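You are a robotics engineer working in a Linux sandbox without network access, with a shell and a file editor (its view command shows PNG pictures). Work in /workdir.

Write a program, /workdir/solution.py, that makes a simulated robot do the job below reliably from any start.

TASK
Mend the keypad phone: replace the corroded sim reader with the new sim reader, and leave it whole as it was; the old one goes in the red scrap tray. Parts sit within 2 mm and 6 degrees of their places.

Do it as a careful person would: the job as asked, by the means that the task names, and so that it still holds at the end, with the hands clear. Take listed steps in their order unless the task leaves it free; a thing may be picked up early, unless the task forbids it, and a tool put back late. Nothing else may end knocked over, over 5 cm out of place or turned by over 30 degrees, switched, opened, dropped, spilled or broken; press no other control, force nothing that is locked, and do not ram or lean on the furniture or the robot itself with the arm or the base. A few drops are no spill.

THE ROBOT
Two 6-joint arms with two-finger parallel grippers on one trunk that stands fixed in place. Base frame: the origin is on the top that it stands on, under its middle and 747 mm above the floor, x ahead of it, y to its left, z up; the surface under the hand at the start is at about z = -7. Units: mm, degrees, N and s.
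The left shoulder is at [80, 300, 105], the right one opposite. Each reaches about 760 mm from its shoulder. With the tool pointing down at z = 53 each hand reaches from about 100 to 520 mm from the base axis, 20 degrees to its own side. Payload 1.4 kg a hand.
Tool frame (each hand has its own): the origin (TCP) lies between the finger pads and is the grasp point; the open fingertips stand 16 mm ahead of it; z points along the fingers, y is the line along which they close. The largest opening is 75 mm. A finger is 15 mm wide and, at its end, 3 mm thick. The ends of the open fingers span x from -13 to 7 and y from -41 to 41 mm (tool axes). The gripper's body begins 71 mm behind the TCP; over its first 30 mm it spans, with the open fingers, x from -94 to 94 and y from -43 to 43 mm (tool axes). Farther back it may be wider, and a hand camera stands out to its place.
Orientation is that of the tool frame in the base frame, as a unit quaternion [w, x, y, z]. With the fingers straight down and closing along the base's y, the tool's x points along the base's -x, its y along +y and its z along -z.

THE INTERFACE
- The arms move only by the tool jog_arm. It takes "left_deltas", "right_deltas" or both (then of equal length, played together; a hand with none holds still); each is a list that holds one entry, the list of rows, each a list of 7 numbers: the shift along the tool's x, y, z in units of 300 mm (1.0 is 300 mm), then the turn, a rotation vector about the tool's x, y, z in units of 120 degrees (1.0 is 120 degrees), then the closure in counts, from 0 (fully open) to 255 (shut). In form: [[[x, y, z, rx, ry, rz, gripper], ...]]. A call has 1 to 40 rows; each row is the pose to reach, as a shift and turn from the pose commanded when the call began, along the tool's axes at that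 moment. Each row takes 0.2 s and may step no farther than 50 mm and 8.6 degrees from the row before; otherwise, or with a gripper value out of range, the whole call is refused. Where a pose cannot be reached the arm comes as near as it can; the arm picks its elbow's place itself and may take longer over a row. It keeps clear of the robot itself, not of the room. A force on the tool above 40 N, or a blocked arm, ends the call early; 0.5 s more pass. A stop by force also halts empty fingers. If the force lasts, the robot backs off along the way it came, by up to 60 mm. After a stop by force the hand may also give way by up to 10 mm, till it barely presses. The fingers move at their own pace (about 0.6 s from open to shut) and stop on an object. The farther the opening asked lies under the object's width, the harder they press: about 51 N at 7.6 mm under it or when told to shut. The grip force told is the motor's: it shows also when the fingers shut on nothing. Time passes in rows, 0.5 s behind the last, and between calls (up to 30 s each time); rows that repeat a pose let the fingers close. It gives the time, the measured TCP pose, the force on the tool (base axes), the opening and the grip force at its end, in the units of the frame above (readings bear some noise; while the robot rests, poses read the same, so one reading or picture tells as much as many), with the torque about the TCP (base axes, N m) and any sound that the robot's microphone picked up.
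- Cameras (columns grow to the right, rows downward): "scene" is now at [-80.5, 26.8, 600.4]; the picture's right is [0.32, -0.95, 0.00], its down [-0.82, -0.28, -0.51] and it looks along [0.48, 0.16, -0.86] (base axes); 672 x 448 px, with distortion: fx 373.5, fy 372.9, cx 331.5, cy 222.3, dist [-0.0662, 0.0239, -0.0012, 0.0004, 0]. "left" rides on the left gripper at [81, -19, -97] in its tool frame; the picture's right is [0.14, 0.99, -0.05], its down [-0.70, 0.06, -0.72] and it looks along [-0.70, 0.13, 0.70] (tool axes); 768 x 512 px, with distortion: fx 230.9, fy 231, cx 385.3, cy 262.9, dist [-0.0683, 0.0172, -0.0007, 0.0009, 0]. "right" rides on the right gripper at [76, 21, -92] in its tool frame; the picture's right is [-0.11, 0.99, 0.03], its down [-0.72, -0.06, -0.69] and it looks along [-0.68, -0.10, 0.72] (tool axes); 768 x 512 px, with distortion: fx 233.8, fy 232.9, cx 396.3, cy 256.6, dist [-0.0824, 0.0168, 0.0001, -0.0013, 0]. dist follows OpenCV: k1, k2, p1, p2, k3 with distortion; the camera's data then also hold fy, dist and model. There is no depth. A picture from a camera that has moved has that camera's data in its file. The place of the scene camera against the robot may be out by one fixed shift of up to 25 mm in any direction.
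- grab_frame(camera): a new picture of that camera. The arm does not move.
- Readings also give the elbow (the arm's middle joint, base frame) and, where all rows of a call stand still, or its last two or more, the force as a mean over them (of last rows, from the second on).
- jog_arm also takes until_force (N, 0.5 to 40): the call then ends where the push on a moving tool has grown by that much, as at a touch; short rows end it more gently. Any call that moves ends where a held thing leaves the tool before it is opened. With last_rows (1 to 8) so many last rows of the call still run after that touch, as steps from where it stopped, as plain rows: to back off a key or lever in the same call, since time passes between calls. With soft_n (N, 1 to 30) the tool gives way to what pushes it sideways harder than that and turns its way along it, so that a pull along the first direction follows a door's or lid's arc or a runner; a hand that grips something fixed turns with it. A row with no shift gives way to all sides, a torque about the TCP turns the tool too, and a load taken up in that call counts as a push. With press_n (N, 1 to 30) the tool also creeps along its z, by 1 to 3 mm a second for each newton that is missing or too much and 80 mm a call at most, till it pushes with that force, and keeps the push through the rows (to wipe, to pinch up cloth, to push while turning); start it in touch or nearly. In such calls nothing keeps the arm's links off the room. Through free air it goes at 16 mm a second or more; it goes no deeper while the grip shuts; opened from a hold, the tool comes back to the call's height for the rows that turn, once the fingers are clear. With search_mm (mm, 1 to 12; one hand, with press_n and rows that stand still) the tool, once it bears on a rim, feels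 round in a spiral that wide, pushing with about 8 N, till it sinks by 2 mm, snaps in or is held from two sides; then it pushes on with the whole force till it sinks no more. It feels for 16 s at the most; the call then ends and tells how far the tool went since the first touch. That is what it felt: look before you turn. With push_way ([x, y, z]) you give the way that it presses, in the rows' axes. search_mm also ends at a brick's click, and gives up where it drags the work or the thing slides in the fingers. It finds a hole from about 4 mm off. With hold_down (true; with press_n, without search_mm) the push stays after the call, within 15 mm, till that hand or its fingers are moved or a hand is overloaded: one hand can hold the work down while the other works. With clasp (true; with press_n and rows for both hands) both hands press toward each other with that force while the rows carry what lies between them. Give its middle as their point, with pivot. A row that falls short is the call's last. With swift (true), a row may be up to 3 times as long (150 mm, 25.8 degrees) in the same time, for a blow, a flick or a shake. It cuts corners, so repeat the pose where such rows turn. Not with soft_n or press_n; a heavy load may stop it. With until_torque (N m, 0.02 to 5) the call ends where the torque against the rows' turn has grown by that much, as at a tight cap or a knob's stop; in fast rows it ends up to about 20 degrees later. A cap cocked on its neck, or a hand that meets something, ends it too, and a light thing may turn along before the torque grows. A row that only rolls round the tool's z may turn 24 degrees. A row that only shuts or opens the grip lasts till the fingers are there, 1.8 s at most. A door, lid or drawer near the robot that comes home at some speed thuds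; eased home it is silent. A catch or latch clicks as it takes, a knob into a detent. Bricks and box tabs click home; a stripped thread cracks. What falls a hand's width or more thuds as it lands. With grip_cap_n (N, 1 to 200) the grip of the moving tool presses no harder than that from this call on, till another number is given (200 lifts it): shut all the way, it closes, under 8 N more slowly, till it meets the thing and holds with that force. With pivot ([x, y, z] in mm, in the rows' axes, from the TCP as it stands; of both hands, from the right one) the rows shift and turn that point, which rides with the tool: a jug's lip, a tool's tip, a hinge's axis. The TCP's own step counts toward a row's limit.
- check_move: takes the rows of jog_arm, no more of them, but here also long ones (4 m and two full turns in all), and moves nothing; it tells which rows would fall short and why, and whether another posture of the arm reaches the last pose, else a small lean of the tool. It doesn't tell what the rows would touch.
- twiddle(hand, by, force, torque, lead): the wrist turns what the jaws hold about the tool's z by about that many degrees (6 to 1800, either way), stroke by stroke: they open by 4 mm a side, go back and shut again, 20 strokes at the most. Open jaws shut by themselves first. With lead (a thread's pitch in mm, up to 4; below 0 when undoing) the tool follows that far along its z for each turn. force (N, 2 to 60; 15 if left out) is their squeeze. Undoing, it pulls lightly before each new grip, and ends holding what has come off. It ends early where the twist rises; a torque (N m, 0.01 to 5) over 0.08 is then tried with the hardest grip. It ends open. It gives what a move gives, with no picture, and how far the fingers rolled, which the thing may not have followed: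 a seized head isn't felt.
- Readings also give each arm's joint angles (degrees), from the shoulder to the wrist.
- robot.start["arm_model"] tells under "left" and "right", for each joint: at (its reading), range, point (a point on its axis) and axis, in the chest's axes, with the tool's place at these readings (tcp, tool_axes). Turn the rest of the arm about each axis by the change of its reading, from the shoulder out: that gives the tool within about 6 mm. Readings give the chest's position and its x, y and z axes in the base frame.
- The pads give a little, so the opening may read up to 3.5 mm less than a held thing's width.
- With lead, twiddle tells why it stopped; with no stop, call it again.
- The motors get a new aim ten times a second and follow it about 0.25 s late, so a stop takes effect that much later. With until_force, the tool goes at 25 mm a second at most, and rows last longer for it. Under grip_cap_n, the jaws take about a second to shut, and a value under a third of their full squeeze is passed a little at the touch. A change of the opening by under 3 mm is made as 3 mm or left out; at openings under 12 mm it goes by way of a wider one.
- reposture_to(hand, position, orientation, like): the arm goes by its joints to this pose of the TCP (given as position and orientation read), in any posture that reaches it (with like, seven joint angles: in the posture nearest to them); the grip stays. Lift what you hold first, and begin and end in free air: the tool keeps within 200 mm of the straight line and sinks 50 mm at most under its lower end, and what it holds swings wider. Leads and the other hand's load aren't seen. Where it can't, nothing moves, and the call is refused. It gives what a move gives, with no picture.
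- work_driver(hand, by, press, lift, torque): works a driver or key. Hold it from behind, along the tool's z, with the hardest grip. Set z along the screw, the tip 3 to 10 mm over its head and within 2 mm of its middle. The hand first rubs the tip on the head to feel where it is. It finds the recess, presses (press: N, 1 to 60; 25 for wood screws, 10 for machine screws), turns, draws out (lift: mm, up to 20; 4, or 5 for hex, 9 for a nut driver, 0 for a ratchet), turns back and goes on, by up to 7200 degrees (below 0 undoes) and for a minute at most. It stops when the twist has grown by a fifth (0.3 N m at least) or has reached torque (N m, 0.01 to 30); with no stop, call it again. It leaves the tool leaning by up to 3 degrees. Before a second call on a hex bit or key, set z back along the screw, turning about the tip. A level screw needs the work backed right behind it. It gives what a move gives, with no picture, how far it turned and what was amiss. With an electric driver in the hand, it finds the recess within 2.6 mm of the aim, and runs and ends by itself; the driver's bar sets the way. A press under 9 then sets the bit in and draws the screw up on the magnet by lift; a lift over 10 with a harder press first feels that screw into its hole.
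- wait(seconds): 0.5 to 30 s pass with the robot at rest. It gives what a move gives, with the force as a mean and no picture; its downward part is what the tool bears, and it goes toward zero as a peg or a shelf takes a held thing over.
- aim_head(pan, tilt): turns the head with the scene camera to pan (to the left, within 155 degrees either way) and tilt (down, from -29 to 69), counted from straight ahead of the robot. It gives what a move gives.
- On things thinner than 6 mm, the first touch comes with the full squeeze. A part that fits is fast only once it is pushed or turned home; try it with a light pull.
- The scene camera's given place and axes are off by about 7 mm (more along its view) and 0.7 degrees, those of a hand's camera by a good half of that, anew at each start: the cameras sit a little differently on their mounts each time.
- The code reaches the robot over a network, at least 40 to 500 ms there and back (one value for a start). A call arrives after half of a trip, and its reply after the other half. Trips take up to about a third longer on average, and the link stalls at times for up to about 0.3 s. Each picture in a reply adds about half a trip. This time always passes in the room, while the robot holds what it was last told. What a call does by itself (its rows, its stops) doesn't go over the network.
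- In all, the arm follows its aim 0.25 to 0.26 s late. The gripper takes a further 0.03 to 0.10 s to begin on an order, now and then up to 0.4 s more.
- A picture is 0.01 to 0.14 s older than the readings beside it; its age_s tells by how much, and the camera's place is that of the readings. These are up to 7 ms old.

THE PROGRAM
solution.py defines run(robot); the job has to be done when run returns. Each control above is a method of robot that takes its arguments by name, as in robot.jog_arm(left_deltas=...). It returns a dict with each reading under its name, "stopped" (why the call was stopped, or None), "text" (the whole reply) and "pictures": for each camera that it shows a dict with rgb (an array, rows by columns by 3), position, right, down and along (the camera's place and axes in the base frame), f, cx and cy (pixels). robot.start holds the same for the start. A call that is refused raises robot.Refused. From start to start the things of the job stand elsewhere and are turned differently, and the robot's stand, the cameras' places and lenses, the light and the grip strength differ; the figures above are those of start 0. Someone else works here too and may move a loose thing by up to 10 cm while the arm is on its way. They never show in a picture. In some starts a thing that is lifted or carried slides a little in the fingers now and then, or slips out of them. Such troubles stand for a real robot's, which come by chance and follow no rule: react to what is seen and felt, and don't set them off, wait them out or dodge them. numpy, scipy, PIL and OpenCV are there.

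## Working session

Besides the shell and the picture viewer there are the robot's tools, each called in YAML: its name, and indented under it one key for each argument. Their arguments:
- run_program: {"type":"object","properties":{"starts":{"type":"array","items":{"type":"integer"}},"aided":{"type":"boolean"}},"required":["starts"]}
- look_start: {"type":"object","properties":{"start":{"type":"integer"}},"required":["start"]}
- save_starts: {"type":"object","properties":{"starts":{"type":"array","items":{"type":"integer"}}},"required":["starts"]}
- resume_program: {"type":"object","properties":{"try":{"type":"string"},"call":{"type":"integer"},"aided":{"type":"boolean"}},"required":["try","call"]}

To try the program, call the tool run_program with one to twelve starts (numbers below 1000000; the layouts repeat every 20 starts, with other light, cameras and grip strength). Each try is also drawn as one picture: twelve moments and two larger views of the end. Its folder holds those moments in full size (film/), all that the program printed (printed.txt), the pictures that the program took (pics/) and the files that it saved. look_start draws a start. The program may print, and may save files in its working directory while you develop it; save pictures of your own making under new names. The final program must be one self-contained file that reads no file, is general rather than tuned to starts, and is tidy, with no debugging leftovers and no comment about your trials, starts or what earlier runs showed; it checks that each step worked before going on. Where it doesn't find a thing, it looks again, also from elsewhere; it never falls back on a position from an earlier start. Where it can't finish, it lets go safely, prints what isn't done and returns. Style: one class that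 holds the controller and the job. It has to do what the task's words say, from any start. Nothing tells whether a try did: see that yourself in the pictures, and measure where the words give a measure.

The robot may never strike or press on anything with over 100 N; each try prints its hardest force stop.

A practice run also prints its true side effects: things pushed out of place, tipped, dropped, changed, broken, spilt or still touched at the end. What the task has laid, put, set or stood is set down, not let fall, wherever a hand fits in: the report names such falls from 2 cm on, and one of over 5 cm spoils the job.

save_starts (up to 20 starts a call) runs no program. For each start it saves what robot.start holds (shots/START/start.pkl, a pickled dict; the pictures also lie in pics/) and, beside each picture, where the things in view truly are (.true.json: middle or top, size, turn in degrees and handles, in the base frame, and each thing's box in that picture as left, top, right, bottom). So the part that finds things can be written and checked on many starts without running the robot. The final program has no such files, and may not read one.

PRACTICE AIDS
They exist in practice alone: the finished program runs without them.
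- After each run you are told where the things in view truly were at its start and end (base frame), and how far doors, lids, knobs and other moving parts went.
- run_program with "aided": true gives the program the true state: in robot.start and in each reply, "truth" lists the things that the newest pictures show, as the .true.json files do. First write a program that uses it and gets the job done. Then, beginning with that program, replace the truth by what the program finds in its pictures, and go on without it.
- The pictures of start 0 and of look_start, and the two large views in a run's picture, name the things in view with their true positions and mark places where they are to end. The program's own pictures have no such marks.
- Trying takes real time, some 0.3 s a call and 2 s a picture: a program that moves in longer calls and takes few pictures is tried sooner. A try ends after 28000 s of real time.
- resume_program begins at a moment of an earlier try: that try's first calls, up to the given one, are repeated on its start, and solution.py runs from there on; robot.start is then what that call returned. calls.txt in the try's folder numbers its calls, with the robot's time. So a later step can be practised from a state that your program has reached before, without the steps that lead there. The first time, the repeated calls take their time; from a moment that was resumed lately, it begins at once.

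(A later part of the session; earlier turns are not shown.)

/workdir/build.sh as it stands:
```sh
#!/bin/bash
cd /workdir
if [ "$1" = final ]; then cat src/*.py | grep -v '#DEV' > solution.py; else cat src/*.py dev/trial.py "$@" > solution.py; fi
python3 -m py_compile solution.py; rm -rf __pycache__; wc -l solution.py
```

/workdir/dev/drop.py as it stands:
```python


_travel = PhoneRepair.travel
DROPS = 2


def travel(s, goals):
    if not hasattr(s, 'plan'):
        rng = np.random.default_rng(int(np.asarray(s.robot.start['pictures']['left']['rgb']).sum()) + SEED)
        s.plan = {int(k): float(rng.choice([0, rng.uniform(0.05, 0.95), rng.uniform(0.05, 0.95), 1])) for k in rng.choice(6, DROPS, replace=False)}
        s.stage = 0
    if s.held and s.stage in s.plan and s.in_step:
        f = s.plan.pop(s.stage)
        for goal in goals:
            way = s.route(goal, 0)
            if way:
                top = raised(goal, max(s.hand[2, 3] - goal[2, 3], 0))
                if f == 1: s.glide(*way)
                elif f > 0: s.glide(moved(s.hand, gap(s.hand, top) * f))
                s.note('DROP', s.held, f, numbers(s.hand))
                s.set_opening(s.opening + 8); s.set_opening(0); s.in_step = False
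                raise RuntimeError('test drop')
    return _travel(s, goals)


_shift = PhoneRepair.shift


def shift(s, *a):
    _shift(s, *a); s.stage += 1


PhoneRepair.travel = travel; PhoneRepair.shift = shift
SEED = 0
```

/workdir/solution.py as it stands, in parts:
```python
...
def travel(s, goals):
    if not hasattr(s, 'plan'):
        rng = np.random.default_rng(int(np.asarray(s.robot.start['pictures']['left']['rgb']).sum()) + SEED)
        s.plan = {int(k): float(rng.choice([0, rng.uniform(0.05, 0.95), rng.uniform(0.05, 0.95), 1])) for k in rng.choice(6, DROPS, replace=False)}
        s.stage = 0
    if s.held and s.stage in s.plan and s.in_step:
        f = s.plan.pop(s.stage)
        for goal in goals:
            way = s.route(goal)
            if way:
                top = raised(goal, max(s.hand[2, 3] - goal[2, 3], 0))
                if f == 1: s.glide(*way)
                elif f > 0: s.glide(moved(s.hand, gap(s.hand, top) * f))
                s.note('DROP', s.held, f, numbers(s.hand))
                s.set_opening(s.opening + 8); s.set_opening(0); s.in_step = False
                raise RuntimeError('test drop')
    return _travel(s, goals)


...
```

```bash
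cd /workdir && sed -i 's/way = s.route(goal)$/way = s.route(goal, 0)/' dev/drop.py && sed -i 's/\[-700:\]/[-300:]/' dev/trial.py && cat src/d_arm.py
```

```text
# ---------------------------------------------------------------- the job

class PhoneRepair:
    """The left arm's controller, what is known of the bench, and the steps of the repair.

    Places are kept in the phone's frame. A step that goes wrong raises RuntimeError.
    """

    def __init__(self, robot):
        self.robot = robot
        self.reply = robot.start
        self.base = np.eye(4)
        self.scene_base = np.eye(4)
        self.offsets = np.zeros(6)
        self.trim = np.zeros(6)
        self.scale = 1.0
        self.places = {}
        self.shapes = {name: name for name in SHAPES}
        self.last_seen = {}
        self.tray = None
        self.held = None
        self.grip = np.eye(4)
        self.in_hand = np.eye(4)
        self.latched = False
        self.closure = 0.0
        self.friction = JOINT_FRICTION
        self.boost = np.zeros((3, 6))
        self.play = np.zeros(6)
        self.readings = self.read_joints()
        self.aim = self.readings.copy()
        self.in_step = True
        self.mount = inv(self.read_hand("left")) @ make_view(robot.start["pictures"]["left"]).camera

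    # ------------------------------------------------------------ kinematics

    def read_hand(self, side):
        w, x, y, z = self.reply[side + "_orientation"]
        return frame(Rotation.from_quat([x, y, z, w]).as_matrix(), self.reply[side + "_position"]) @ TOOL_TO_HAND

    def read_joints(self):
        """The joint readings, sharpened by the finer reading of the tool's position."""
        joints = np.array(self.reply["left_joint angles"])[JOINTS]
        hand, jacobian = self.forward(joints)
        miss = self.read_hand("left")[:3, 3] - hand[:3, 3]
        return joints + jacobian[:3].T @ np.linalg.solve(jacobian[:3] @ jacobian[:3].T + 3 * np.eye(3), miss)

    def forward(self, joints):
        """The hand's pose in the base frame at these angles, and its change for a degree of each joint."""
        model = self.robot.start["arm_model"]["left"]
        chain = frame(np.array(self.robot.start["chest axes"]).T, self.robot.start["chest position"])
        axes, points = [], []
        for index, angle in zip(JOINTS, joints):
            axis, point = unit(np.array(model["axis"][index])), np.array(model["point"][index])
            axes.append(chain[:3, :3] @ axis)
            points.append(apply(chain, point))
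            turn = cv2.Rodrigues(axis * np.radians(angle - model["at"][index]))[0]
            chain = chain @ frame(turn, point - turn @ point)
        left, _, right = np.linalg.svd(np.array(model["tool_axes"]).T)
        hand = chain @ frame(left @ right, model["tcp"]) @ TOOL_TO_HAND
        return hand, np.c_[np.radians(np.cross(axes, hand[:3, 3] - points)), axes].T

    def hand_at(self, joints):
        """Where the hand truly is at these angles, as far as the pictures have told."""
        return moved(self.base @ self.forward(joints + self.offsets)[0], self.trim)

    def jacobian(self, joints):
        return np.kron(np.eye(2), self.base[:3, :3]) @ self.forward(joints + self.offsets)[1]

    def joints_for(self, goal, joints=None):
        """Joint angles, clear of their ends, that put the hand at a pose; None if there are none."""
        ends = np.array(self.robot.start["arm_model"]["left"]["range"])[JOINTS] + (3.5, -3.5)
        ends[2, 0] += 15
        joints = self.joints if joints is None else joints
        weights = np.array([1, 1, 1, 3, 3, 3])
        for _ in range(40):
            miss, jacobian = gap(self.hand_at(joints), goal) * weights, self.jacobian(joints) * weights[:, None]
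            step = np.linalg.solve(jacobian.T @ jacobian + 0.01 * np.eye(6), jacobian.T @ miss)
            last, joints = joints, np.clip(joints + step / max(1, np.abs(step).max() / 15), *ends.T)
            if np.abs(joints - last).max() < 0.002:
                break
        return joints if norm(miss) < 0.1 else None

    @property
    def joints(self):
        return self.readings + self.play

    @property
    def hand(self):
        return self.hand_at(self.joints)

    @property
    def opening(self):
        return self.reply["left_gripper_width"]

    @property
    def shoulder(self):
        point = self.robot.start["arm_model"]["left"]["point"][0]
        return apply(self.base, np.add(self.robot.start["chest position"], point))

    # ------------------------------------------------------------ motion

    @staticmethod
    def deltas(start, poses, closure):
        """Rows for the robot that lead from one hand pose through others."""
        steps = (numbers(TOOL_TO_HAND @ inv(start) @ goal @ inv(TOOL_TO_HAND)) for goal in poses)
        return [[[*(step / np.repeat([300, 120], 3)).tolist(), float(closure)] for step in steps]]

    def jog(self, side, start, path, closure, **options):
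        """Send a path of hand poses in the base frame. Gives whether it was followed to its end."""
        rows, last = [], start
        for goal in path:
            step = gap(last, goal)
            count = int(max(norm(step[:3]) / 40, norm(step[3:]) / 8)) + 1
            rows += [moved(last, step * (k + 1) / count) for k in range(count)]
            last = goal
        for first in range(0, len(rows), 40):
            batch = rows[first:first + 40]
            self.reply = self.robot.jog_arm(**{side + "_deltas": self.deltas(start, batch, closure)}, **options)
            for sound in re.findall(r"\b(snap|pop)\b", self.reply["text"]):
                self.latched = sound == "snap"
            if self.reply["stopped"] or "out of reach" in self.reply["text"]:
                return False
            start = batch[-1]
        return True

    def drive(self, aims, **options):
        """Command the left arm through these joint angles. Gives whether the command got to their end."""
        path = [self.forward(aim)[0] for aim in aims]
        done = self.jog("left", self.forward(self.aim)[0], path, self.closure, **options)
        before, self.readings = self.readings, self.read_joints()
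        self.play = np.clip(self.play + before - self.readings, -JOINT_BACKLASH, JOINT_BACKLASH)
        self.aim = aims[-1] if done else self.readings
        self.in_step = self.in_step and done
        return done

    def slack(self, joints):
        """How far each joint trails its command. The shoulder's friction grows with the arm's reach."""
        return self.friction + SHOULDER * norm((self.hand_at(joints)[:3, 3] - self.shoulder)[:2]) / 500

    def feel_slack(self):
        """Rock the joints in free air to learn how far they trail the command, and where that lies."""
        middle, slack, lags = self.aim, self.slack(self.joints), []
        swing = np.array([1, 1, -1, -1, 1, 1]) * (slack + 1.2)
        for sign in (1, -1, 1, -1):
            if not self.drive([middle + sign * swing * share for share in (0.3, 0.55, 0.75, 0.9, 1, 1, 1)]):
                return
            lags.append(self.aim - self.readings)
        self.friction = self.friction + np.abs(lags[0] - lags[1] + lags[2] - lags[3]) / 4 - slack
        self.aim = self.aim - np.mean(lags, axis=0)
        self.in_step = True
        self.note("slack", self.friction, np.mean(lags, axis=0))  #DEV

    def lead(self, joints, way):
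        """The command that brings the joints to these angles, each turning its way or left at ease."""
        return joints + way * (self.slack(joints) + JOINT_BACKLASH) - self.play * (1 - np.abs(way))

    def load(self, force):
        """The lead of the command that makes a blocked hand push upward with this force. The shoulder
        drives; the other joints only hold against it."""
        lead = np.degrees(np.degrees(self.jacobian(self.joints)[2]) * force / 1000 / JOINT_STIFFNESS)
        return np.sign(lead) * np.maximum(np.abs(lead) + self.slack(self.joints) * (1.4 * SHOULDER - 0.4), 0)

    def step_joints(self, change):
        """Turn some of the joints by small angles, and learn from how far they get. The shoulder and
        the elbow stick, so they take a run-up from above."""
        goal = self.joints + change
        run_up = (SHOULDER + ELBOW) * (change != 0) * (np.abs(change) < 0.55) * (0.9 - change)
        aims = [self.lead(self.joints - run_up, -np.sign(run_up))] * 3 if run_up.any() else []
        way = np.sign(change + run_up).astype(int)
        aim, boost = self.lead(goal, way), self.boost[way, range(6)]
        aims += [aim + way * boost - (change + run_up) * share for share in (0.5, 0, 0, 0)]
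        if self.drive(aims + [aim - way * self.slack(goal)] * 2):
            self.boost[way, range(6)] = np.clip(boost + 0.6 * way * (goal - self.joints), -0.6, 0.6)

    def settle(self, goal, tolerance, tries=6):
        """Creep to a nearby pose, each time with those joints whose scatter costs least."""
        for left in range(tries, 0, -1):
            weights = self.weights(tolerance)
            miss, jacobian = weights @ gap(self.hand, goal), weights @ self.jacobian(self.joints)
            if norm(miss) < 1.2:
                return
            options = []
            for used in list(product((0, 1), repeat=6))[1:]:
                change = np.linalg.lstsq(jacobian * used, miss, rcond=1e-6)[0] * used
                scatter = np.sum((jacobian * used * JOINT_SCATTER) ** 2)
                options.append((np.sum((jacobian @ change - miss) ** 2) + scatter / left, change))
            self.step_joints(min(options, key=lambda option: option[0])[1])

    def arc(self):
        """The hand's move for each millimetre that the shoulder alone raises it."""
        column = self.jacobian(self.joints)[:, 1]
        return column / column[2]

    def weights(self, tolerance):
        """Weighs a miss of the hand; along the shoulder's arc it counts as a miss in height only."""
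        shear = np.eye(6)
        shear[:2, 2] = -self.arc()[:2]
        return shear / np.array(tolerance)[:, None]

    def lift(self, height):
        """Raise the hand by the shoulder alone."""
        self.step_joints(SHOULDER * height / self.jacobian(self.joints)[2, 1])

    def sink(self, expected, most):
        """Lower the hand by the shoulder alone, which keeps it on a known arc, until it rests lightly
        on something. Gives whether it does."""
        start, height = self.joints, self.hand[2, 3]
        rate = -self.jacobian(start)[2, 1]
        turned, stall = 0.0, 0.3 + rate / 10
        for turn in np.arange(expected / rate + stall / 2, most / rate + 1.5 * stall, 0.55 * stall):
            ramp = np.linspace(turned, turn, int((turn - turned) * rate / 2.5) + 2)[1:]
            if not self.drive([self.lead(start + SHOULDER * angle, SHOULDER) for angle in (*ramp, turn, turn)]):
                raise RuntimeError(self.reply["stopped"] or "the arm fell short of a pose")
            if turn - (height - self.hand[2, 3]) / rate > stall:
                return True
            turned = turn
        return False

    def glide(self, *goals):
        """Move in straight lines through poses."""
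        aims, last, joints = [], self.hand, self.joints
        for goal in goals:
            step = gap(last, goal)
            count = int(max(norm(step[:3]) / 22, norm(step[3:]) / 5.5)) + 1
            for share in np.r_[np.arange(count) + 0.4, count - 0.2, count] / count:
                ahead = self.joints_for(moved(last, step * share), joints)
                if ahead is None:
                    raise RuntimeError("a pose is out of the arm's reach")
                way = np.clip((ahead - joints) / 0.03, -1, 1)
                aims.append(self.lead(ahead, way))
                joints = ahead
            last = goal
        self.boost[:, 1:3] = 0
        if not self.drive(aims + [aims[-1]] * 2 + [aims[-1] - way * self.slack(joints)]):
            raise RuntimeError(self.reply["stopped"] or "the arm fell short of a pose")

    def route(self, goal, detour):
        """Waypoints that rise, cross over, bowed away from the trunk by this detour, and come down to
        a pose; None if the arm can't follow them."""
        start, clear = self.hand, CARRY_HEIGHT + self.overhang()
        up, over = (raised(end, max(clear - end[2, 3], 0)) for end in (start, goal))
        there = self.joints_for(over)
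        if there is None:
            return None
        middle = (up[:3, 3] + over[:3, 3]) / 2 + detour * self.base[:3, 0]
        outward = (middle - self.shoulder)[:2]
        way = [up, over, goal]
        if norm(gap(up, over)) > 60:
            middle += (*unit(outward) * max(180 - norm(outward), 0), 0 if self.held else 20)
            way.insert(1, frame(self.hand_at((self.joints + there) / 2)[:3, :3], middle))
        way = [point for last, point in zip([start] + way, way) if norm(gap(last, point)) > 1e-6] or [goal]
        return way if (not detour or middle[0] < LEAFLET_LIMIT) and self.can_follow(way) else None

    def can_follow(self, way):
        """Whether the straight lines through these poses are in reach and clear of the robot itself."""
        path, joints = [], self.joints
        for last, point in zip([self.hand] + way, way):
            step = gap(last, point)
            count = min(int(norm(step[:3]) / 35) + 1, 10)
            for k in range(count):
                joints = self.joints_for(moved(last, step * (k + 1) / count), joints)
                if joints is None:
                    return False
                path.append(self.forward(joints)[0])
        rows = self.deltas(self.forward(self.aim)[0], path, self.closure)
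        return "every row is in reach" in self.robot.check_move(left_deltas=rows)["text"]

    def travel(self, goals):
        """Go, over everything on the table, to the first of these poses that the arm can reach."""
        if not self.in_step:
            self.rise(CARRY_HEIGHT + 12)
            self.glide(pose(*np.clip(-self.hand[:2, 3], -25, 25)) @ self.hand)
            self.feel_slack()
        for goal in goals:
            way = self.route(goal, 0) or self.route(goal, 80)
            if way:
                self.glide(*way)
                return True
        return False

    def rise(self, height):
        """Lift the hand to this height, by the shoulder alone if it can't go straight up."""
        lift = height - self.hand[2, 3]
        if lift > 0 and self.joints_for(raised(self.hand, lift)) is not None:
            self.glide(raised(self.hand, lift))
        elif lift > 0:
            self.lift(lift)

    def set_opening(self, opening):
        """Open or shut the fingers while the joints are at ease."""
        self.closure = np.clip(255 * (1 - opening / FULL_OPENING), 0, 255)
        self.drive([self.readings] * 4, grip_cap_n=GRIP_FORCE)
```

```bash
cd /workdir && cat src/e_see.py
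```

```text
    # ------------------------------------------------------------ seeing

    def slabs(self, name):
        return [Slab(*(np.array(slab[:7]) * self.scale), slab.shade) for slab in SHAPES[self.shapes[name]]]

    def body(self, name):
        return self.slabs(name)[0]

    def seat(self, name):
        return pose(PARTS[name].seat_x * self.scale, 0, PARTS[name].seat_z * self.scale)

    def overhang(self):
        """How far leaning fingers, and a part in them, reach below the middle between the fingertips."""
        lean = norm(self.hand[2, :2]) * (self.opening / 2 + 8)
        return lean + (max(-self.body(self.held).foot - self.in_hand[2, 3], 0) if self.held else 0)

    def edges(self, view, name, place):
        """The edges of a thing at this place that neither it nor a known part hides."""
        eye, slabs, groups = apply(inv(place), view.camera[:3, 3]), self.slabs(name), []
        for slab in slabs:
            if slab.shade:
                points, normals = slab_outline(slab, eye)
                clear = np.ones(len(points), bool)
                for other in slabs:
                    if other is not slab and other.top > other.foot:
                        clear &= ~hidden_by(other, points, eye, 1.0)
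                groups.append(subset(Edges(points, normals, np.cross(normals, (0, 0, 1)),
                                           np.full(len(points), SHADES.index(slab.shade))), clear))
        edges = Edges(*map(np.concatenate, zip(*groups)))
        clear = in_sight(view, edge_pixels(view, edges, place)[0])
        for other, where in self.places.items():
            if other != name:
                points, eye = apply(inv(where) @ place, edges.points), apply(inv(where), view.camera[:3, 3])
                clear &= ~hidden_by(self.body(other), points, eye, 1.5)
        return subset(edges, clear)

    def refine(self, view, name, place, freedom, reach):
        """Fit a thing from a rough place, so many pixels off. Gives its place and the share of its edges found."""
        for reaches in ((reach, 0.6 * reach), (3.5, 2.2, 1.5)):
            place, share = fit_edges(view, self.edges(view, name, place), place, freedom, reaches)
        return place, share

    def track(self, view, name, place, freedom, reach=5):
        """Find a thing near where it is expected. Gives its place and share."""
        turns = span(1.5 * freedom[5], 2) if freedom[5] > 1 else (0,)
        shifts = level_shifts(reach, max(reach / 12, 0.7))
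        rough = search_edges(view, self.edges(view, name, place), place, shifts, turns)[0]
        return max((fit_edges(view, self.edges(view, name, start), start, freedom, prior=place)
                    for start in (rough, place)), key=lambda fit: fit[1])

    def scene_view(self):
        view = make_view(self.robot.grab_frame(camera="scene")["pictures"]["scene"])
        view.camera = self.scene_base @ view.camera
        return view

    def snap(self):
        """A picture of the hand's camera, placed by the joint readings."""
        view = make_view(self.robot.grab_frame(camera="left")["pictures"]["left"])
        view.camera = self.hand @ self.mount
        view.blocked = finger_mask(view, self.hand, self.opening, 3)
        return view

    def look(self):
        """Take a picture; learn from it how a held part sits and, near the phone, where the hand is."""
        view = self.snap()
        if self.held:
            self.see_held(view)
        if norm(self.hand[:2, 3]) < 70:
            place, share = self.track(view, "phone", np.eye(4), (3, 3, 3, 0.5, 0.5, 0.5))
            before = self.trim  #DEV
            if share > 0.5:
                self.trim = gap(self.base @ self.forward(self.joints + self.offsets)[0], inv(place) @ self.hand)
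                view.camera = self.hand @ self.mount
            self.note("phone", share, self.trim - before)  #DEV
        if self.held:
            self.places[self.held] = self.hand @ self.in_hand
        return view

    def see_held(self, view):
        """Learn how the held part sits, which may have slid since it was gripped."""
        self.check_grip()
        place, share = self.track(view, self.held, self.hand @ self.grip, (3, 0.4, 0.5, 0.4, 1.5, 0.5), 7)
        if share > 0.45:
            self.in_hand = inv(self.hand) @ place
        self.places[self.held] = self.hand @ self.in_hand
        self.note("held", share, numbers(self.in_hand), "free", numbers(inv(self.hand) @ self.track(view, self.held, place, (5, 5, 5, 1, 6, 2), 1)[0]))  #DEV

    def find_phone(self):
        """Find the phone in its vice with the head camera, and make its frame the frame of the job."""
        for pan in (0, 25, -25):
            self.robot.aim_head(pan=pan, tilt=62)
            view = self.scene_view()
            room, found = table_room(view), []
            points, normals = slab_outline(self.body("phone"), np.zeros(3))
            for score, place in scan_level(view, self.slabs("closed phone"), (300, 0, -5), 450, 3, range(-90, 90, 5)):
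                place, share = fit_edges(view, self.edges(view, "closed phone", place), place, (9, 9, 0.1, 0.1, 0.1, 5))
                bare = np.mean(room(apply(place, points + 25 * normals)) > 0)
                teal = green_share(view, self.body("cover"), place @ self.seat("cover"))
                self.note("phone?", score, share, bare, teal, numbers(place))  #DEV
                if score > 0.3 and bare > 0.3 and teal > 0.7:
                    found.append((score + bare, place))
            if found:
                self.base = self.scene_base = inv(max(found, key=lambda entry: entry[0])[1])
                return
        raise RuntimeError("the phone was not found")

    def see_fingers(self, view):
        """Find the fingertips in a picture. Gives how the camera sits on the hand, or None."""
        view = SimpleNamespace(**{**vars(view), "blocked": np.zeros_like(view.blocked)})
        sight = unit(self.mount[:3, 3])
        axes = np.array([(0, 1, 0), np.cross(sight, (0, 1, 0)), sight])
        shifts = np.array(list(product(span(12, 0.8), span(12, 0.8), span(15, 3)))) @ axes
        hand = search_edges(view, finger_edges(view, self.hand, self.opening), self.hand, shifts)[0]
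        hand, share = fit_edges(view, finger_edges(view, hand, self.opening), hand, (9, 9, 9, 0.2, 0.1, 0.2))
        self.note("fingers", share, numbers(inv(hand) @ view.camera))  #DEV
        return inv(hand) @ view.camera if share > 0.85 else None

    def see_closed_phone(self, view):
        """Fit the closed phone to a picture from many rough places. Gives its place and share."""
        starts = [scan_level(view, self.slabs("closed phone"), (0, 0, height), 150, 3, span(12, 3), 1)[0][1]
                  for height in (-12, 0, 12)] + [np.eye(4)]
        for reaches in ((12, 7), (4,)):
            place, share = max((self.refine(view, "closed phone", start, (20, 20, 20, 0.7, 0.7, 5), reach)
                                for start in starts for reach in reaches), key=lambda fit: fit[1])
            starts = [place @ pose(x, rx=roll) for x in (0, -3, 3) for roll in (0, -2.5, 2.5)]
        return place, share

    def calibrate(self):
        """View the phone from several sides to learn the camera's mount, the joints' offsets and the
        phone's true place and size."""
        sightings, mounts = [], []
        for stand in (pose(-10, 0, 105, ry=-14), pose(-35, 40, 75, rz=-25), pose(-35, -35, 72, rz=25),
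                      pose(-25, 0, 70, rx=-15), pose(-25, 0, 70, rx=10), pose(-5, 0, 58)):
            if not self.travel([stand, pose(-10, 0, -12) @ stand, pose(20, 0, 0) @ stand]):
                continue
            view = self.snap()
            mount = self.see_fingers(view)
            if mount is not None:
                mounts.append(mount)
                self.mount = mounts[0] @ pose(*np.median([numbers(inv(mounts[0]) @ m) for m in mounts], axis=0))
                view.camera = self.hand @ self.mount
                view.blocked = finger_mask(view, self.hand, self.opening, 3)
            place, share = self.see_closed_phone(view)
            self.note("cal", share, numbers(place))  #DEV
            if share > 0.65:
                sightings.append((self.joints, inv(view.camera) @ place))
                self.base = inv(place) @ self.base
        if len(sightings) < 2 or not mounts:
            raise RuntimeError("the hand's camera could not make out the phone and the fingers")

        def misses(x):
            rows = []
            for joints, seen in sightings:
                hand = inv(self.mount @ frame(seen[:3, :3], seen[:3, 3] * (1 + x[12] / 100)))
                rows.append(gap(pose(*x[:6]) @ self.scene_base @ self.forward(joints + x[6:12])[0], hand))
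            return np.r_[np.ravel(np.array(rows) / np.repeat([0.5, 0.25], 3)),
                         x / np.r_[20, 20, 20, 0.4, 0.4, 3, np.full(6, 1.5), 4]]

        best = least_squares(misses, np.zeros(13), loss="soft_l1", f_scale=2).x
        self.note("kin", best, np.std(misses(best)[:-13]))  #DEV
        self.base, self.offsets, self.scale = pose(*best[:6]) @ self.scene_base, best[6:12], 1 + best[12] / 100

    def recognise(self, view, name):
        """Search a whole picture of the hand's camera for a part, in each shape that it may show.
        Gives its likeness and place."""
        body, found = self.body(name), []
        cell = np.clip(body.half_y / 11, 0.8, 2.2)
        turns = range(-90, 270, 5) if PARTS[name].snaps else range(-90, 90, 10)
        for shape, level in product([shape for shape in LOOKS if shape.endswith(name)], (0, 16, 32)):
            self.shapes[name] = shape
            middle = (*apply(self.hand, (30, 0, -60))[:2], level - body.foot)
            for _, start in scan_level(view, self.slabs(name), middle, 170, cell, turns):
                place, share = self.refine(view, name, start, (9, 9, 9, 3, 3, 9), 5)
                found.append((self.likeness(view, name, place, share), place, shape))
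        likeness, place, self.shapes[name] = max(found, key=lambda entry: entry[0] - tilt(entry[1]) / 150)
        self.note("recognise", self.shapes[name], np.array(sorted(f[0] for f in found)[:-6:-1]), numbers(place))  #DEV
        return likeness, place

    def likeness(self, view, name, place, share):
        """How well a picture bears out a part at a place where this share of its edges was found.
        From 1 on, it counts as found."""
        edges, (needed, least, most) = self.edges(view, name, place), LOOKS[self.shapes[name]]
        whole = sum(len(slab_outline(slab, np.zeros(3))[0]) for slab in self.slabs(name) if slab.shade)
        lowest = 15 if slab_distance(self.body("cover"), place[:3, 3]) < -6 else -8
        if (len(edges.points) < 0.55 * whole or not lowest < place[2, 3] + self.body(name).foot < 50
                or not least <= green_share(view, self.body(name), place) <= most):
            return 0.0
        return min(share, 1.3 * search_edges(view, edges, place, np.zeros((1, 3)))[1]) / needed

    def off_seat(self, name):
        """How far a part lies from its seat: the distance, and the turn as the shift of its ends."""
        miss = gap(self.seat(name), self.places[name] if PARTS[name].snaps else facing_away(self.places[name]))
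        return norm(miss[:3]) + np.radians(norm(miss[3:])) * self.body(name).half_x / 2

    def see(self, name):
        """Take a picture and confirm that a part is where it was, or nearly."""
        view, known = self.look(), self.places[name]
        freedom = (2, 2, 0.3, 0.5, 0.5, 3) if self.off_seat(name) < 1.5 else (5, 5, 3, 1.5, 1.5, 5)
        place, share = self.track(view, name, known, freedom)
        likeness = self.likeness(view, name, place, share)
        self.note("see", name, share, likeness, green_share(view, self.body(name), place), numbers(place), gap(known, place))  #DEV
        confirmed = likeness > 0.75
        if confirmed:
            self.places[name] = place
        return confirmed

    def leaning(self, point):
        """Poses of the hand at a point that lean outward more and more, and so reach ever farther."""
        axis = np.cross(unit((point - self.shoulder) * (1, 1, 0)), (0, 0, 1))
        return [pose(*point, *(lean * axis)) @ pose(rz=heading(self.base) + turn)
                for lean in range(0, 70, 6) for turn in ((0, 30) if lean < 15 else (30, 50))]

    def view_from_above(self, spot, limit):
        """Point the hand's camera at a spot, from no farther than this limit beyond the phone's middle.
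        Gives whether the arm got there."""
        stands = []
        for turn, least in product((0, -35, 35, -60, 60), (15, 60)):
            back = max((spot[0] - limit) / np.cos(np.radians(turn)), least)
            stands.append(pose(*spot[:2], 62, rz=turn) @ pose(-back, ry=max((15 - back) / 4, -28)))
        farther = self.leaning((min(spot[0] - 15, limit), spot[1], 70))
        try:
            there = self.travel(stands + [stand for stand in farther if 10 < tilt(stand) < 35])
        except RuntimeError:
            return False
        if there:
            self.set_opening(FULL_OPENING)
        return there

    def forget(self, name):
        if name in self.places:
            self.last_seen[name] = self.places.pop(name)[:3, 3]

    def find(self, name):
        """Look for a part where it was last, or across the phone from the tray, and then ever farther
        from there."""
        self.forget(name)
        first = self.last_seen[name] if name in self.last_seen else -self.tray[:3, 3]
        grid = sorted(product(range(-210, 150, 85), range(-300, 350, 150)), key=lambda spot: norm(spot - first[:2]))
        for spot, limit in [(first, first[0] - 15)] + [(spot, LEAFLET_LIMIT) for spot in grid]:
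            for _ in range(2):
                if not self.view_from_above(spot, max(limit, LEAFLET_LIMIT)):
                    break
                likeness, place = self.recognise(self.look(), name)
                if likeness > 1:
                    self.places[name] = place
                    return
                if likeness < 0.8:
                    break
                spot, limit = place[:3, 3], place[0, 3] - 60
        raise RuntimeError(f"the {name} was not found")

    def confirm(self, name):
        """See a part where it was let go of, or else search for it."""
        if not self.see(name):
            self.find(name)
```

```bash
cd /workdir && cat src/a_geom.py src/b_shapes.py src/c_vision.py
```

```text
"""Replace the corroded sim reader of a keypad phone.

One arm takes off the cover and the battery, lays the old reader in the scrap tray, and fits the new
reader, the battery and the cover. Outlines of the parts are fitted to the hand camera's pictures to
steer the fingers and to check each step. Units: mm, degrees, N. Poses are 4 x 4 matrices.
"""
import re
from collections import namedtuple
from itertools import product
from types import SimpleNamespace

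import cv2
import numpy as np
from scipy.ndimage import gaussian_filter1d
from scipy.optimize import least_squares
from scipy.spatial.transform import Rotation

inv, norm = np.linalg.inv, np.linalg.norm


# ---------------------------------------------------------------- geometry

def frame(axes, origin):
    matrix = np.eye(4)
    matrix[:3, :3], matrix[:3, 3] = axes, origin
    return matrix


def pose(x=0.0, y=0.0, z=0.0, rx=0.0, ry=0.0, rz=0.0):
    """The pose with this shift and rotation vector."""
    return frame(cv2.Rodrigues(np.radians([rx, ry, rz]))[0], (x, y, z))


def numbers(matrix):
    """The shift and rotation vector of a pose."""
    return np.r_[matrix[:3, 3], Rotation.from_matrix(matrix[:3, :3]).as_rotvec(degrees=True)]


def gap(start, goal):
    """The shift and turn from one pose to another, in the outer frame's axes."""
    return numbers(frame(goal[:3, :3] @ start[:3, :3].T, goal[:3, 3] - start[:3, 3]))


def moved(matrix, step):
    """A pose shifted and turned about its own origin, in the outer frame's axes."""
    return frame(pose(*step)[:3, :3] @ matrix[:3, :3], matrix[:3, 3] + step[:3])


def raised(matrix, height):
    return pose(z=height) @ matrix


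def apply(matrix, points):
    return np.asarray(points, float) @ matrix[:3, :3].T + matrix[:3, 3]


def heading(matrix):
    return np.degrees(np.arctan2(matrix[1, 0], matrix[0, 0]))


def facing_away(matrix):
    """A pose, turned end for end if its x points backward."""
    return matrix @ pose(rz=180 * (matrix[0, 0] < 0))


def levelled(matrix):
    return pose(*matrix[:3, 3], rz=heading(matrix))


def tilt(matrix):
    return np.degrees(np.arccos(np.clip(matrix[2, 2], -1, 1)))


def unit(vectors):
    return vectors / (norm(vectors, axis=-1, keepdims=True) + 1e-12)


def span(reach, step):
    """Steps from -reach to reach, zero among them."""
    count = int(np.ceil(reach / step))
    return np.arange(-count, count + 1) * float(step)


# ---------------------------------------------------------------- shapes

# A shape is a list of upright slabs with rounded corners: middle, half length, half width, corner
# radius, foot, top, and the shade that sets it off from what is round it (None: it only hides
# others; "brow": the light top against its own side). x runs along the phone toward its lens.
# Sizes are nominal; their scale is measured.
Slab = namedtuple("Slab", "x y half_x half_y radius foot top shade")


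def patch(x, y, half_x, half_y, z, shade):
    return Slab(x, y, half_x, half_y, 0.2, z, z, shade)


def disc(x, y, radius, z, shade):
    return Slab(x, y, radius, radius, radius, z, z, shade)


def contacts(x, z, pitch_x, pitch_y, half_x, half_y):
    return [patch(x + a * pitch_x, b * pitch_y, half_x, half_y, z, "gold") for a in (-0.5, 0.5) for b in (-1, 0, 1)]


def shell(z):
    return [Slab(0, 0, 55.2, 24.25, 9, z - 12.4, z - 0.8, "teal"), Slab(0, 0, 55.2, 24.25, 9, z - 0.7, z - 0.7, "brow"),
            Slab(0, 0, 54.1, 23.15, 8, z, z, "brow")]


# The phone's origin is on the table under its middle. A part's origin is the middle of its top,
# and its first slab is its body.
VICE = [Slab(0, 0, 85.1, 33.8, 6, 0, 7.65, "dark"), Slab(0, 0, 7.9, 47.5, 2, 0, 1.8, "dark"),
        Slab(0, 0, 66, 16, 1, 8, 24.5, None), Slab(-74, 0, 11, 6, 1, 10, 23, None)]
SHAPES = {
    "closed phone": [*VICE, Slab(0, 0, 53, 22, 9, 8, 26, None), *shell(38.6)],
    "phone": [*VICE, Slab(0, 0, 55, 24, 9, 8, 26.2, None), Slab(34, 0, 16, 20, 4, 26, 35.5, None),
              Slab(-46, 0, 5, 19, 4, 26, 35.5, None), patch(-62.2, 0, 4.8, 15.8, 24.6, "light"),
              *(disc(0, y, 3.6, 3.6, "light") for y in (-39.8, 39.8)),
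              *(disc(x, y, 1.35, 36.7, "light") for x in (-46.95, 21.4, 44.6) for y in (-15.5, 15.5)),
              disc(42.7, 0, 4.3, 36.75, "light"), disc(42.7, 0, 2.35, 36.8, "dark"),
              disc(27.2, 0, 7.2, 36.7, "light"), *contacts(-13.5, 27.5, 5.8, 4.84, 1.5, 1.0)],
    "cover": [*shell(0), disc(42.9, 0, 4.35, -0.1, "dark")],
    "battery": [Slab(0, 0, 25.55, 16.3, 0.6, -4.7, 0, "pale"), patch(0, 0, 25.45, 16.2, 0, "brow"),
                patch(21.3, 0, 4.05, 15.8, 0.2, "blue")],
    "old reader": [Slab(0, 0, 8, 9.5, 0.3, -3.7, 0, None), patch(0, 0, 7.6, 9.1, 0.2, "pale")],
    "fallen old reader": [Slab(0, 0, 8, 9.5, 0.3, -3.7, 0, "teal")],
    "new reader": [Slab(0, 0, 8, 9.5, 0.3, -3.7, 0, None), patch(0, 0, 7.6, 9.05, 0, "pale"),
                   *contacts(0, 0.1, 6.1, 4.35, 1.9, 1.18)],
}

# For each shape of a part, the share of its edges that must show, and the least and the greatest
# share of its top that is green.
LOOKS = {"cover": (0.62, 0.4, 1), "battery": (0.64, 0, 0.45), "old reader": (0.86, 0.3, 0.85),
         "fallen old reader": (0.72, 0.3, 1), "new reader": (0.74, 0, 0.1)}

# Where a part sits in the phone; how deep the fingers take it; how far it sinks from the rim of its
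# seat; how high over its seat it may rest till it is pressed; whether it snaps in (those that don't
# are the same end for end).
Part = namedtuple("Part", "seat_x seat_z grip_depth pocket rest snaps")
PARTS = {
    "cover": Part(0, 38.6, 7, 10.5, 3, True),
    "battery": Part(-13.3, 36.65, 4, 3, 2.5, True),
    "old reader": Part(-13.5, 31.1, 2.6, 1.7, 1.1, False),
    "new reader": Part(-13.5, 31.1, 2.45, 1.7, 1.1, False),
}
COVER_GRIP_WIDTH = 48.15

# The hand's frame: origin between the fingertips, x away from its camera, z up along the fingers.
TOOL_TO_HAND = pose(z=16, ry=180)
# Cross sections of a finger: height, least x, greatest x, thickness.
FINGER = [(0, -6.2, 5.2, 2.9), (20, -6.4, 23, 6.3), (45, -7, 55, 20), (76, -7, 75, 40)]
FULL_OPENING = 75.0
GRIP_FORCE = 30
LEAST_GRIP_DEPTH = 1.8
CARRY_HEIGHT = 46
TOUCH_GIVE = 0.55
# The leaflet stands behind the phone; unless a part lies there, the hand stays short of this x.
LEAFLET_LIMIT = 20
# Tolerances of the hand's pose, in x, y, z and about them.
ROUGH = (0.9, 0.9, 1.0, 1.2, 1.2, 1.2)
AT_DEPTH = (1.0, 1.0, 0.45, 1.0, 1.2, 1.5)
CENTRED = (0.8, 0.3, 1.5, 1.0, 1.5, 1.0)
JOINTS = [0, 1, 3, 4, 5, 6]
SHOULDER, ELBOW = np.eye(6)[1:3]
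JOINT_FRICTION = np.array([0.5, 0.45, 0.95, 0.55, 0.65, 0.6])
JOINT_BACKLASH = np.array([0.18, 0.04, 0.04, 0.08, 0.04, 0.06])
JOINT_SCATTER = np.array([0.12, 0.14, 0.18, 0.11, 0.09, 0.13])
JOINT_STIFFNESS = np.array([80.0, 80.0, 80.0, 40.0, 15.0, 15.0])


def slab_distance(slab, points):
    """Signed distance from a slab's outline, seen from above."""
    corner = (np.abs(points[..., :2] - (slab.x, slab.y))
              - (slab.half_x - slab.radius, slab.half_y - slab.radius))
    return norm(np.maximum(corner, 0), axis=-1) + np.minimum(corner.max(-1), 0) - slab.radius


def slab_outline(slab, eye):
    """Points of a slab's silhouette as seen from the eye, and their outward normals."""
    core = np.array([slab.half_x, slab.half_y]) - slab.radius
    spacing = np.clip(np.sqrt(slab.half_x * slab.half_y) / 9, 0.9, 3.0)

    def shares(length):
        count = int(round(length / spacing))
        return (np.arange(count) + 0.5) / max(count, 1)

    rim = [((2 * t - 1, s), (0, s)) for s in (-1, 1) for t in shares(2 * core[0])]
    rim += [((s, 2 * t - 1), (s, 0)) for s in (-1, 1) for t in shares(2 * core[1])]
    rim += [((sx, sy), (sx * np.cos(a), sy * np.sin(a))) for sx, sy in product((-1, 1), repeat=2)
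            for a in shares(slab.radius * np.pi / 2) * np.pi / 2]
    places, normals = np.array(rim, float).transpose(1, 0, 2)
    points = (slab.x, slab.y) + places * core + slab.radius * normals
    facing = ((eye[:2] - points) * normals).sum(1)
    shown = (facing > 0.12 * eye[2]) | (slab.shade != "brow")
    return (np.c_[points, np.where(facing > 0, slab.foot, slab.top)][shown],
            np.c_[normals, np.zeros(len(normals))][shown])


def hidden_by(slab, points, eye, margin):
    """Which points the slab hides from the eye."""
    heights = np.linspace(slab.foot, slab.top, 4)[:, None]
    share = (heights - points[:, 2]) / (eye[2] - points[:, 2])
    crossings = points + (eye - points) * share[..., None]
    return ((share > 1e-3) & (slab_distance(slab, crossings) < margin)).any(0)


def finger_corners(opening, side, sections):
    return np.array([(x, side * (opening / 2 + y), z)
                     for z, back, front, thick in sections for x in (back, front) for y in (0, thick)])


# ---------------------------------------------------------------- pictures

Edges = namedtuple("Edges", "points normals tangents shades")
SHADES = ["light", "brow", "dark", "teal", "red", "blue", "gold", "pale"]
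LUMA = np.array([0.3, 0.59, 0.11], np.float32)


def make_view(picture):
    """A picture with its lens, its camera's pose and one layer for each shade."""
    rgb = np.asarray(picture["rgb"], np.float32)
    red, green, blue = np.log(rgb + 20).transpose(2, 0, 1)
    light = np.log(rgb @ LUMA + 20)
    layers = [light, light, -light, (green + blue) / 2 - red, red - green, blue - red, red - blue, 2 * blue - red]
    axes = Rotation.from_matrix(np.array([picture[k] for k in ("right", "down", "along")]).T)
    return SimpleNamespace(
        rgb=rgb, linear=(rgb / 255) ** 2.2, size=np.array(rgb.shape[1::-1]),
        layers=np.array([cv2.GaussianBlur(layer, (0, 0), 0.7) for layer in layers]),
        focal=np.array([picture["f"], picture.get("fy", picture["f"])]),
        centre=np.array([picture["cx"], picture["cy"]]),
        dist=np.array(picture.get("dist", np.zeros(5)), float),
        camera=frame(axes.as_matrix(), picture["position"]), blocked=np.zeros(rgb.shape[:2], np.uint8))


def project(view, points):
    """Pixels of points that are given in the camera's frame."""
    depth = np.maximum(points[..., 2], 1.0)
    x, y = points[..., 0] / depth, points[..., 1] / depth
    k1, k2, p1, p2, k3 = view.dist
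    r = np.minimum(x * x + y * y, 5.0)
    gain = 1 + r * (k1 + r * (k2 + r * k3))
    return view.centre + view.focal * np.stack([x * gain + 2 * p1 * x * y + p2 * (r + 2 * x * x),
                                                y * gain + p1 * (r + 2 * y * y) + 2 * p2 * x * y], -1)


def cells(view, pixels):
    """Row and column of the nearest pixels."""
    index = np.clip(np.rint(pixels), 0, view.size - 1).astype(int)
    return index[..., 1], index[..., 0]


def in_sight(view, pixels):
    return ((pixels > 3) & (pixels < view.size - 4)).all(-1) & (view.blocked[cells(view, pixels)] == 0)


def sample(image, pixels):
    flat = pixels.reshape(len(pixels), -1, 2).astype(np.float32)
    values = cv2.remap(image, flat, None, cv2.INTER_CUBIC, borderMode=cv2.BORDER_REPLICATE)
    return values.reshape(pixels.shape[:-1] + image.shape[2:])


def subset(edges, chosen):
    return Edges(*(field[chosen] for field in edges))


def edge_pixels(view, edges, place):
    """Where the edges of a thing at this place fall in the picture, and their normals there."""
    to_camera = inv(view.camera) @ place
    pixels = project(view, apply(to_camera, edges.points))
    along = unit(project(view, apply(to_camera, edges.points + 0.2 * edges.tangents)) - pixels)
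    outward = project(view, apply(to_camera, edges.points + 0.2 * edges.normals)) - pixels
    normals = along[:, ::-1] * (1, -1)
    return pixels, normals * np.sign((normals * outward).sum(1, keepdims=True))


def measure_edges(view, edges, place, reach):
    """Search across each expected edge: the pixels found, their normals and their weights."""
    pixels, normals = edge_pixels(view, edges, place)
    steps = span(reach + 3, 0.25)
    strips = (pixels[:, None, None] + normals[:, None, None] * steps[:, None, None]
              + (normals[:, ::-1] * (1, -1))[:, None, None] * np.array([[-0.7], [0], [0.7]]))
    shade = np.zeros(strips.shape[:2])
    for index in np.unique(edges.shades):
        chosen = edges.shades == index
        shade[chosen] = sample(view.layers[index], strips[chosen]).mean(2)
    fall = -4 * gaussian_filter1d(shade, 1.5, axis=1, order=1) * (np.abs(steps) <= reach)
    rough = steps[(fall * (1 - 0.4 * np.abs(steps) / reach)).argmax(1)]
    change = gaussian_filter1d(sample(view.linear, strips).mean(2), 2, axis=1, order=1)
    slope = np.select([edges.shades[:, None] < 2, edges.shades[:, None] == 2],
                      [-change @ LUMA, change @ LUMA], norm(change, axis=2))
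    peak = np.where(np.abs(steps - rough[:, None]) <= 1.5, slope, -1).argmax(1)
    before, top, after = (slope[np.arange(len(peak)), np.clip(peak + k, 0, len(steps) - 1)] for k in (-1, 0, 1))
    offset = steps[peak] + 0.25 * np.clip(0.5 * (before - after) / (before - 2 * top + after - 1e-12), -1, 1)
    valid = (top >= before) & (top >= after) & in_sight(view, pixels)
    return pixels + normals * offset[:, None], normals, valid * np.clip((fall.max(1) - 0.012) / 0.03, 0, 1)


def fit_edges(view, edges, place, freedom, reaches=(4, 2.5, 1.5), prior=None):
    """Refine a thing's place from its edges. Freedom is the spread of the prior place in the thing's
    own axes; the edges of each shade may also bleed a little. Gives the place and the share of the
    edges that were found on it."""
    if len(edges.points) < 8:
        return place, 0.0
    prior = place if prior is None else prior
    firmness = 1 / np.r_[freedom, np.full(len(SHADES), 0.2)] ** 2
    members, bleed = np.eye(len(SHADES))[edges.shades], np.zeros(len(SHADES))
    to_camera = inv(view.camera)
    nudges = [pose(*step) for step in np.eye(6) * 0.01]
    for reach in reaches:
        found, normals, weights = measure_edges(view, edges, place, reach)

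        def misses(trial):
            pixels = project(view, apply(to_camera @ trial, edges.points))
            return ((pixels - found) * normals).sum(1) + members @ bleed

        for width in (0.8, 0.5, 0.3, 0.25):
            miss = misses(place)
            slopes = np.vstack([[(misses(place @ nudge) - miss) / 0.01 for nudge in nudges], members.T])
            trust = 22 / reach ** 2 * weights / (1 + (miss / (width * reach)) ** 2) ** 2
            pull = firmness * np.r_[numbers(inv(prior) @ place), bleed]
            step = np.linalg.solve((slopes * trust) @ slopes.T + np.diag(firmness), -(slopes * trust) @ miss - pull)
            place, bleed = place @ pose(*step[:6]), bleed + step[6:]
    return place, float(np.mean((weights > 0.2) & (np.abs(misses(place)) < 0.8)))


def search_edges(view, edges, place, shifts, turns=(0,), width=1.5):
    """The best of the shifted and turned places for a thing's edges, and its score."""
    best = (place, -1.0)
    if len(edges.points) < 8:
        return best
    for turn in turns:
        turned = place @ pose(rz=turn)
        normals = edge_pixels(view, edges, turned)[1] * width
        offsets = shifts @ (inv(view.camera) @ place)[:3, :3].T
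        pixels = project(view, apply(inv(view.camera) @ turned, edges.points) + offsets[:, None])
        contrast = (view.layers[(edges.shades, *cells(view, pixels - normals))]
                    - view.layers[(edges.shades, *cells(view, pixels + normals))])
        scores = (np.tanh(contrast / 0.2) * in_sight(view, pixels)).mean(1)
        if scores.max() > best[1]:
            best = (place @ pose(*shifts[scores.argmax()], rz=turn), float(scores.max()))
    return best


def level_shifts(reach, step):
    return np.array([(x, y, 0) for x, y in product(span(reach, step), repeat=2)])


def level_map(view, middle, reach, cell, height):
    """The pixels that show a square of a level plane; rows run along x, columns along y."""
    x, y = np.meshgrid(middle[0] + span(reach, cell), middle[1] + span(reach, cell), indexing="ij")
    return project(view, apply(inv(view.camera), np.dstack([x, y, np.full(x.shape, height)])))


def scan_level(view, slabs, middle, reach, cell, turns, count=3):
    """The level places round a point where the picture looks most like these slabs, with scores."""
    fields, outlines = {}, {}
    for slab in slabs:
        if slab.shade not in (None, "brow"):
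            key = (SHADES.index(slab.shade), middle[2] + (slab.foot + slab.top) / 2)
            outlines.setdefault(key, []).append(np.hstack(slab_outline(slab, np.zeros(3))))
    for shade, height in outlines:
        pixels = level_map(view, middle, reach, cell, height)
        fall = -np.array(np.gradient(cv2.GaussianBlur(sample(view.layers[shade], pixels), (0, 0), 0.6)))
        strength = norm(fall, axis=0)
        fields[shade, height] = fall * in_sight(view, pixels) / (cv2.dilate(strength, None) + 0.02)
    best, best_turn = -1.0, 0.0
    for turn in turns:
        score, total = 0.0, 0
        for key, rims in outlines.items():
            points, normals = (apply(pose(rz=turn), half) for half in np.hsplit(np.vstack(rims), 2))
            index = np.rint(points[:, :2] / cell).astype(int)
            half = np.abs(index).max()
            for axis in (0, 1):
                kernel = np.zeros((2 * half + 1,) * 2, np.float32)
                np.add.at(kernel, tuple((index + half).T), normals[:, axis])
                score = score + cv2.filter2D(fields[key][axis], -1, kernel, borderType=cv2.BORDER_CONSTANT)
            total += len(points)
        best, best_turn = np.maximum(best, score / total), np.where(score / total > best, turn, best_turn)
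    found, steps = [], span(reach, cell)
    for _ in range(count):
        row, column = np.unravel_index(best.argmax(), best.shape)
        found.append((float(best[row, column]), pose(middle[0] + steps[row], middle[1] + steps[column],
                                                     middle[2], rz=best_turn[row, column])))
        best[max(row - 12, 0):row + 13, max(column - 12, 0):column + 13] = -1
    return found


def green_share(view, slab, place):
    """How much of a slab's top looks green or teal. Fingers that show in the picture tell what grey is."""
    face = level_shifts(0.8, 0.1) * (slab.half_x, slab.half_y, 0) + (slab.x, slab.y, slab.top)
    redness = view.layers[SHADES.index("red")]
    grey = np.median(redness[view.blocked > 0]) if view.blocked.any() else 0
    return np.mean(redness[cells(view, project(view, apply(inv(view.camera) @ place, face)))] < grey - 0.17)


def table_colours(view, reach, cell, height):
    """The log colours of a square of the table round the origin, and which cells are in sight."""
    pixels = level_map(view, (0, 0), reach, cell, height)
    colours = np.log(np.maximum(sample(cv2.GaussianBlur(view.rgb, (0, 0), 0.8), pixels), 0) + 20)
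    return cv2.GaussianBlur(colours, (0, 0), 0.7), in_sight(view, pixels)


def table_room(view, reach=600, cell=3):
    """A function that tells how far points lie inside the bare part of the table."""
    colours, seen = table_colours(view, reach, cell, 0)
    smooth = seen & (norm(np.gradient(colours, axis=(0, 1)), axis=0).max(-1) < 0.035)
    _, labels, stats, _ = cv2.connectedComponentsWithStats(smooth.astype(np.uint8), connectivity=4)
    areas = np.r_[0, stats[1:, cv2.CC_STAT_AREA]] * cell ** 2
    tints = colours - colours.mean(-1, keepdims=True)
    near = norm(np.array(np.meshgrid(span(reach, cell), span(reach, cell))), axis=0) < 330
    alike = norm(tints - np.median(tints[smooth & near], axis=0), axis=-1) < 0.07
    room = cell * cv2.distanceTransform(((areas > 20000)[labels] & alike).astype(np.uint8), cv2.DIST_L2, 3)

    def room_at(points):
        index = np.clip(np.rint((points[..., :2] + reach) / cell), 0, len(room) - 1).astype(int)
        return room[index[..., 0], index[..., 1]]

    return room_at


def find_tray(view, reach=450, cell=2):
    """The place of the red patch that is most like the tray, or None."""
    colours, seen = table_colours(view, reach, cell, 14)
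    redness = colours[..., 0] - colours[..., 1]
    mask = (seen & (redness > max(np.median(redness[seen]), 0.1) + 0.25)).astype(np.uint8)
    found = []
    for outline in cv2.findContours(mask, cv2.RETR_EXTERNAL, cv2.CHAIN_APPROX_SIMPLE)[0]:
        (y, x), sides, _ = cv2.minAreaRect(outline)
        short, long = np.sort(sides) * cell
        if 65 < short < 140 and 95 < long < 175:
            found.append((cv2.contourArea(outline) / np.prod(sides), x * cell - reach, y * cell - reach))
    return pose(*max(found)[1:]) if found and max(found)[0] > 0.65 else None


def finger_edges(view, hand, opening):
    """The silhouette of the two fingertips."""
    rows = []
    for side in (-1, 1):
        corners = finger_corners(opening, side, FINGER[:2])
        pixels = project(view, apply(inv(view.camera) @ hand, corners))
        hull = corners[cv2.convexHull(pixels.astype(np.float32), returnPoints=False).ravel()]
        for a, b in zip(hull, np.roll(hull, -1, axis=0)):
            if min(a[2], b[2]) == 0:
                for t in np.linspace(0.15, 0.85, 10) if norm(a - b) > 5 else np.linspace(0.35, 0.65, 5):
                    point = a + t * (b - a)
                    rows.append((point, unit(point - corners.mean(0)), unit(b - a), SHADES.index("dark")))
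    return Edges(*map(np.array, zip(*rows)))


def finger_mask(view, hand, opening, margin):
    mask = np.zeros_like(view.blocked)
    for side, index in product((-1, 1), range(len(FINGER) - 1)):
        corners = apply(inv(view.camera) @ hand, finger_corners(opening, side, FINGER[index:index + 2]))
        cv2.fillConvexPoly(mask, cv2.convexHull(np.rint(project(view, corners)).astype(np.int32)), 1)
    return cv2.dilate(mask, cv2.getStructuringElement(cv2.MORPH_ELLIPSE, (2 * margin + 1,) * 2))
```

```bash
cd /workdir && grep -n "route" dev/drop.py && python3 - <<'E'
import re
s=open('dev/drop.py').read()
s=s.replace("if s.held and s.stage in s.plan and s.in_step:","goals = list(goals) if s.held and s.stage in s.plan else goals\n    if s.held and s.stage in s.plan and s.in_step:")
open('dev/drop.py','w').write(s)
E
./build.sh dev/drop.py
```

```text
15:            way = s.route(goal, 0)
1442 solution.py
```

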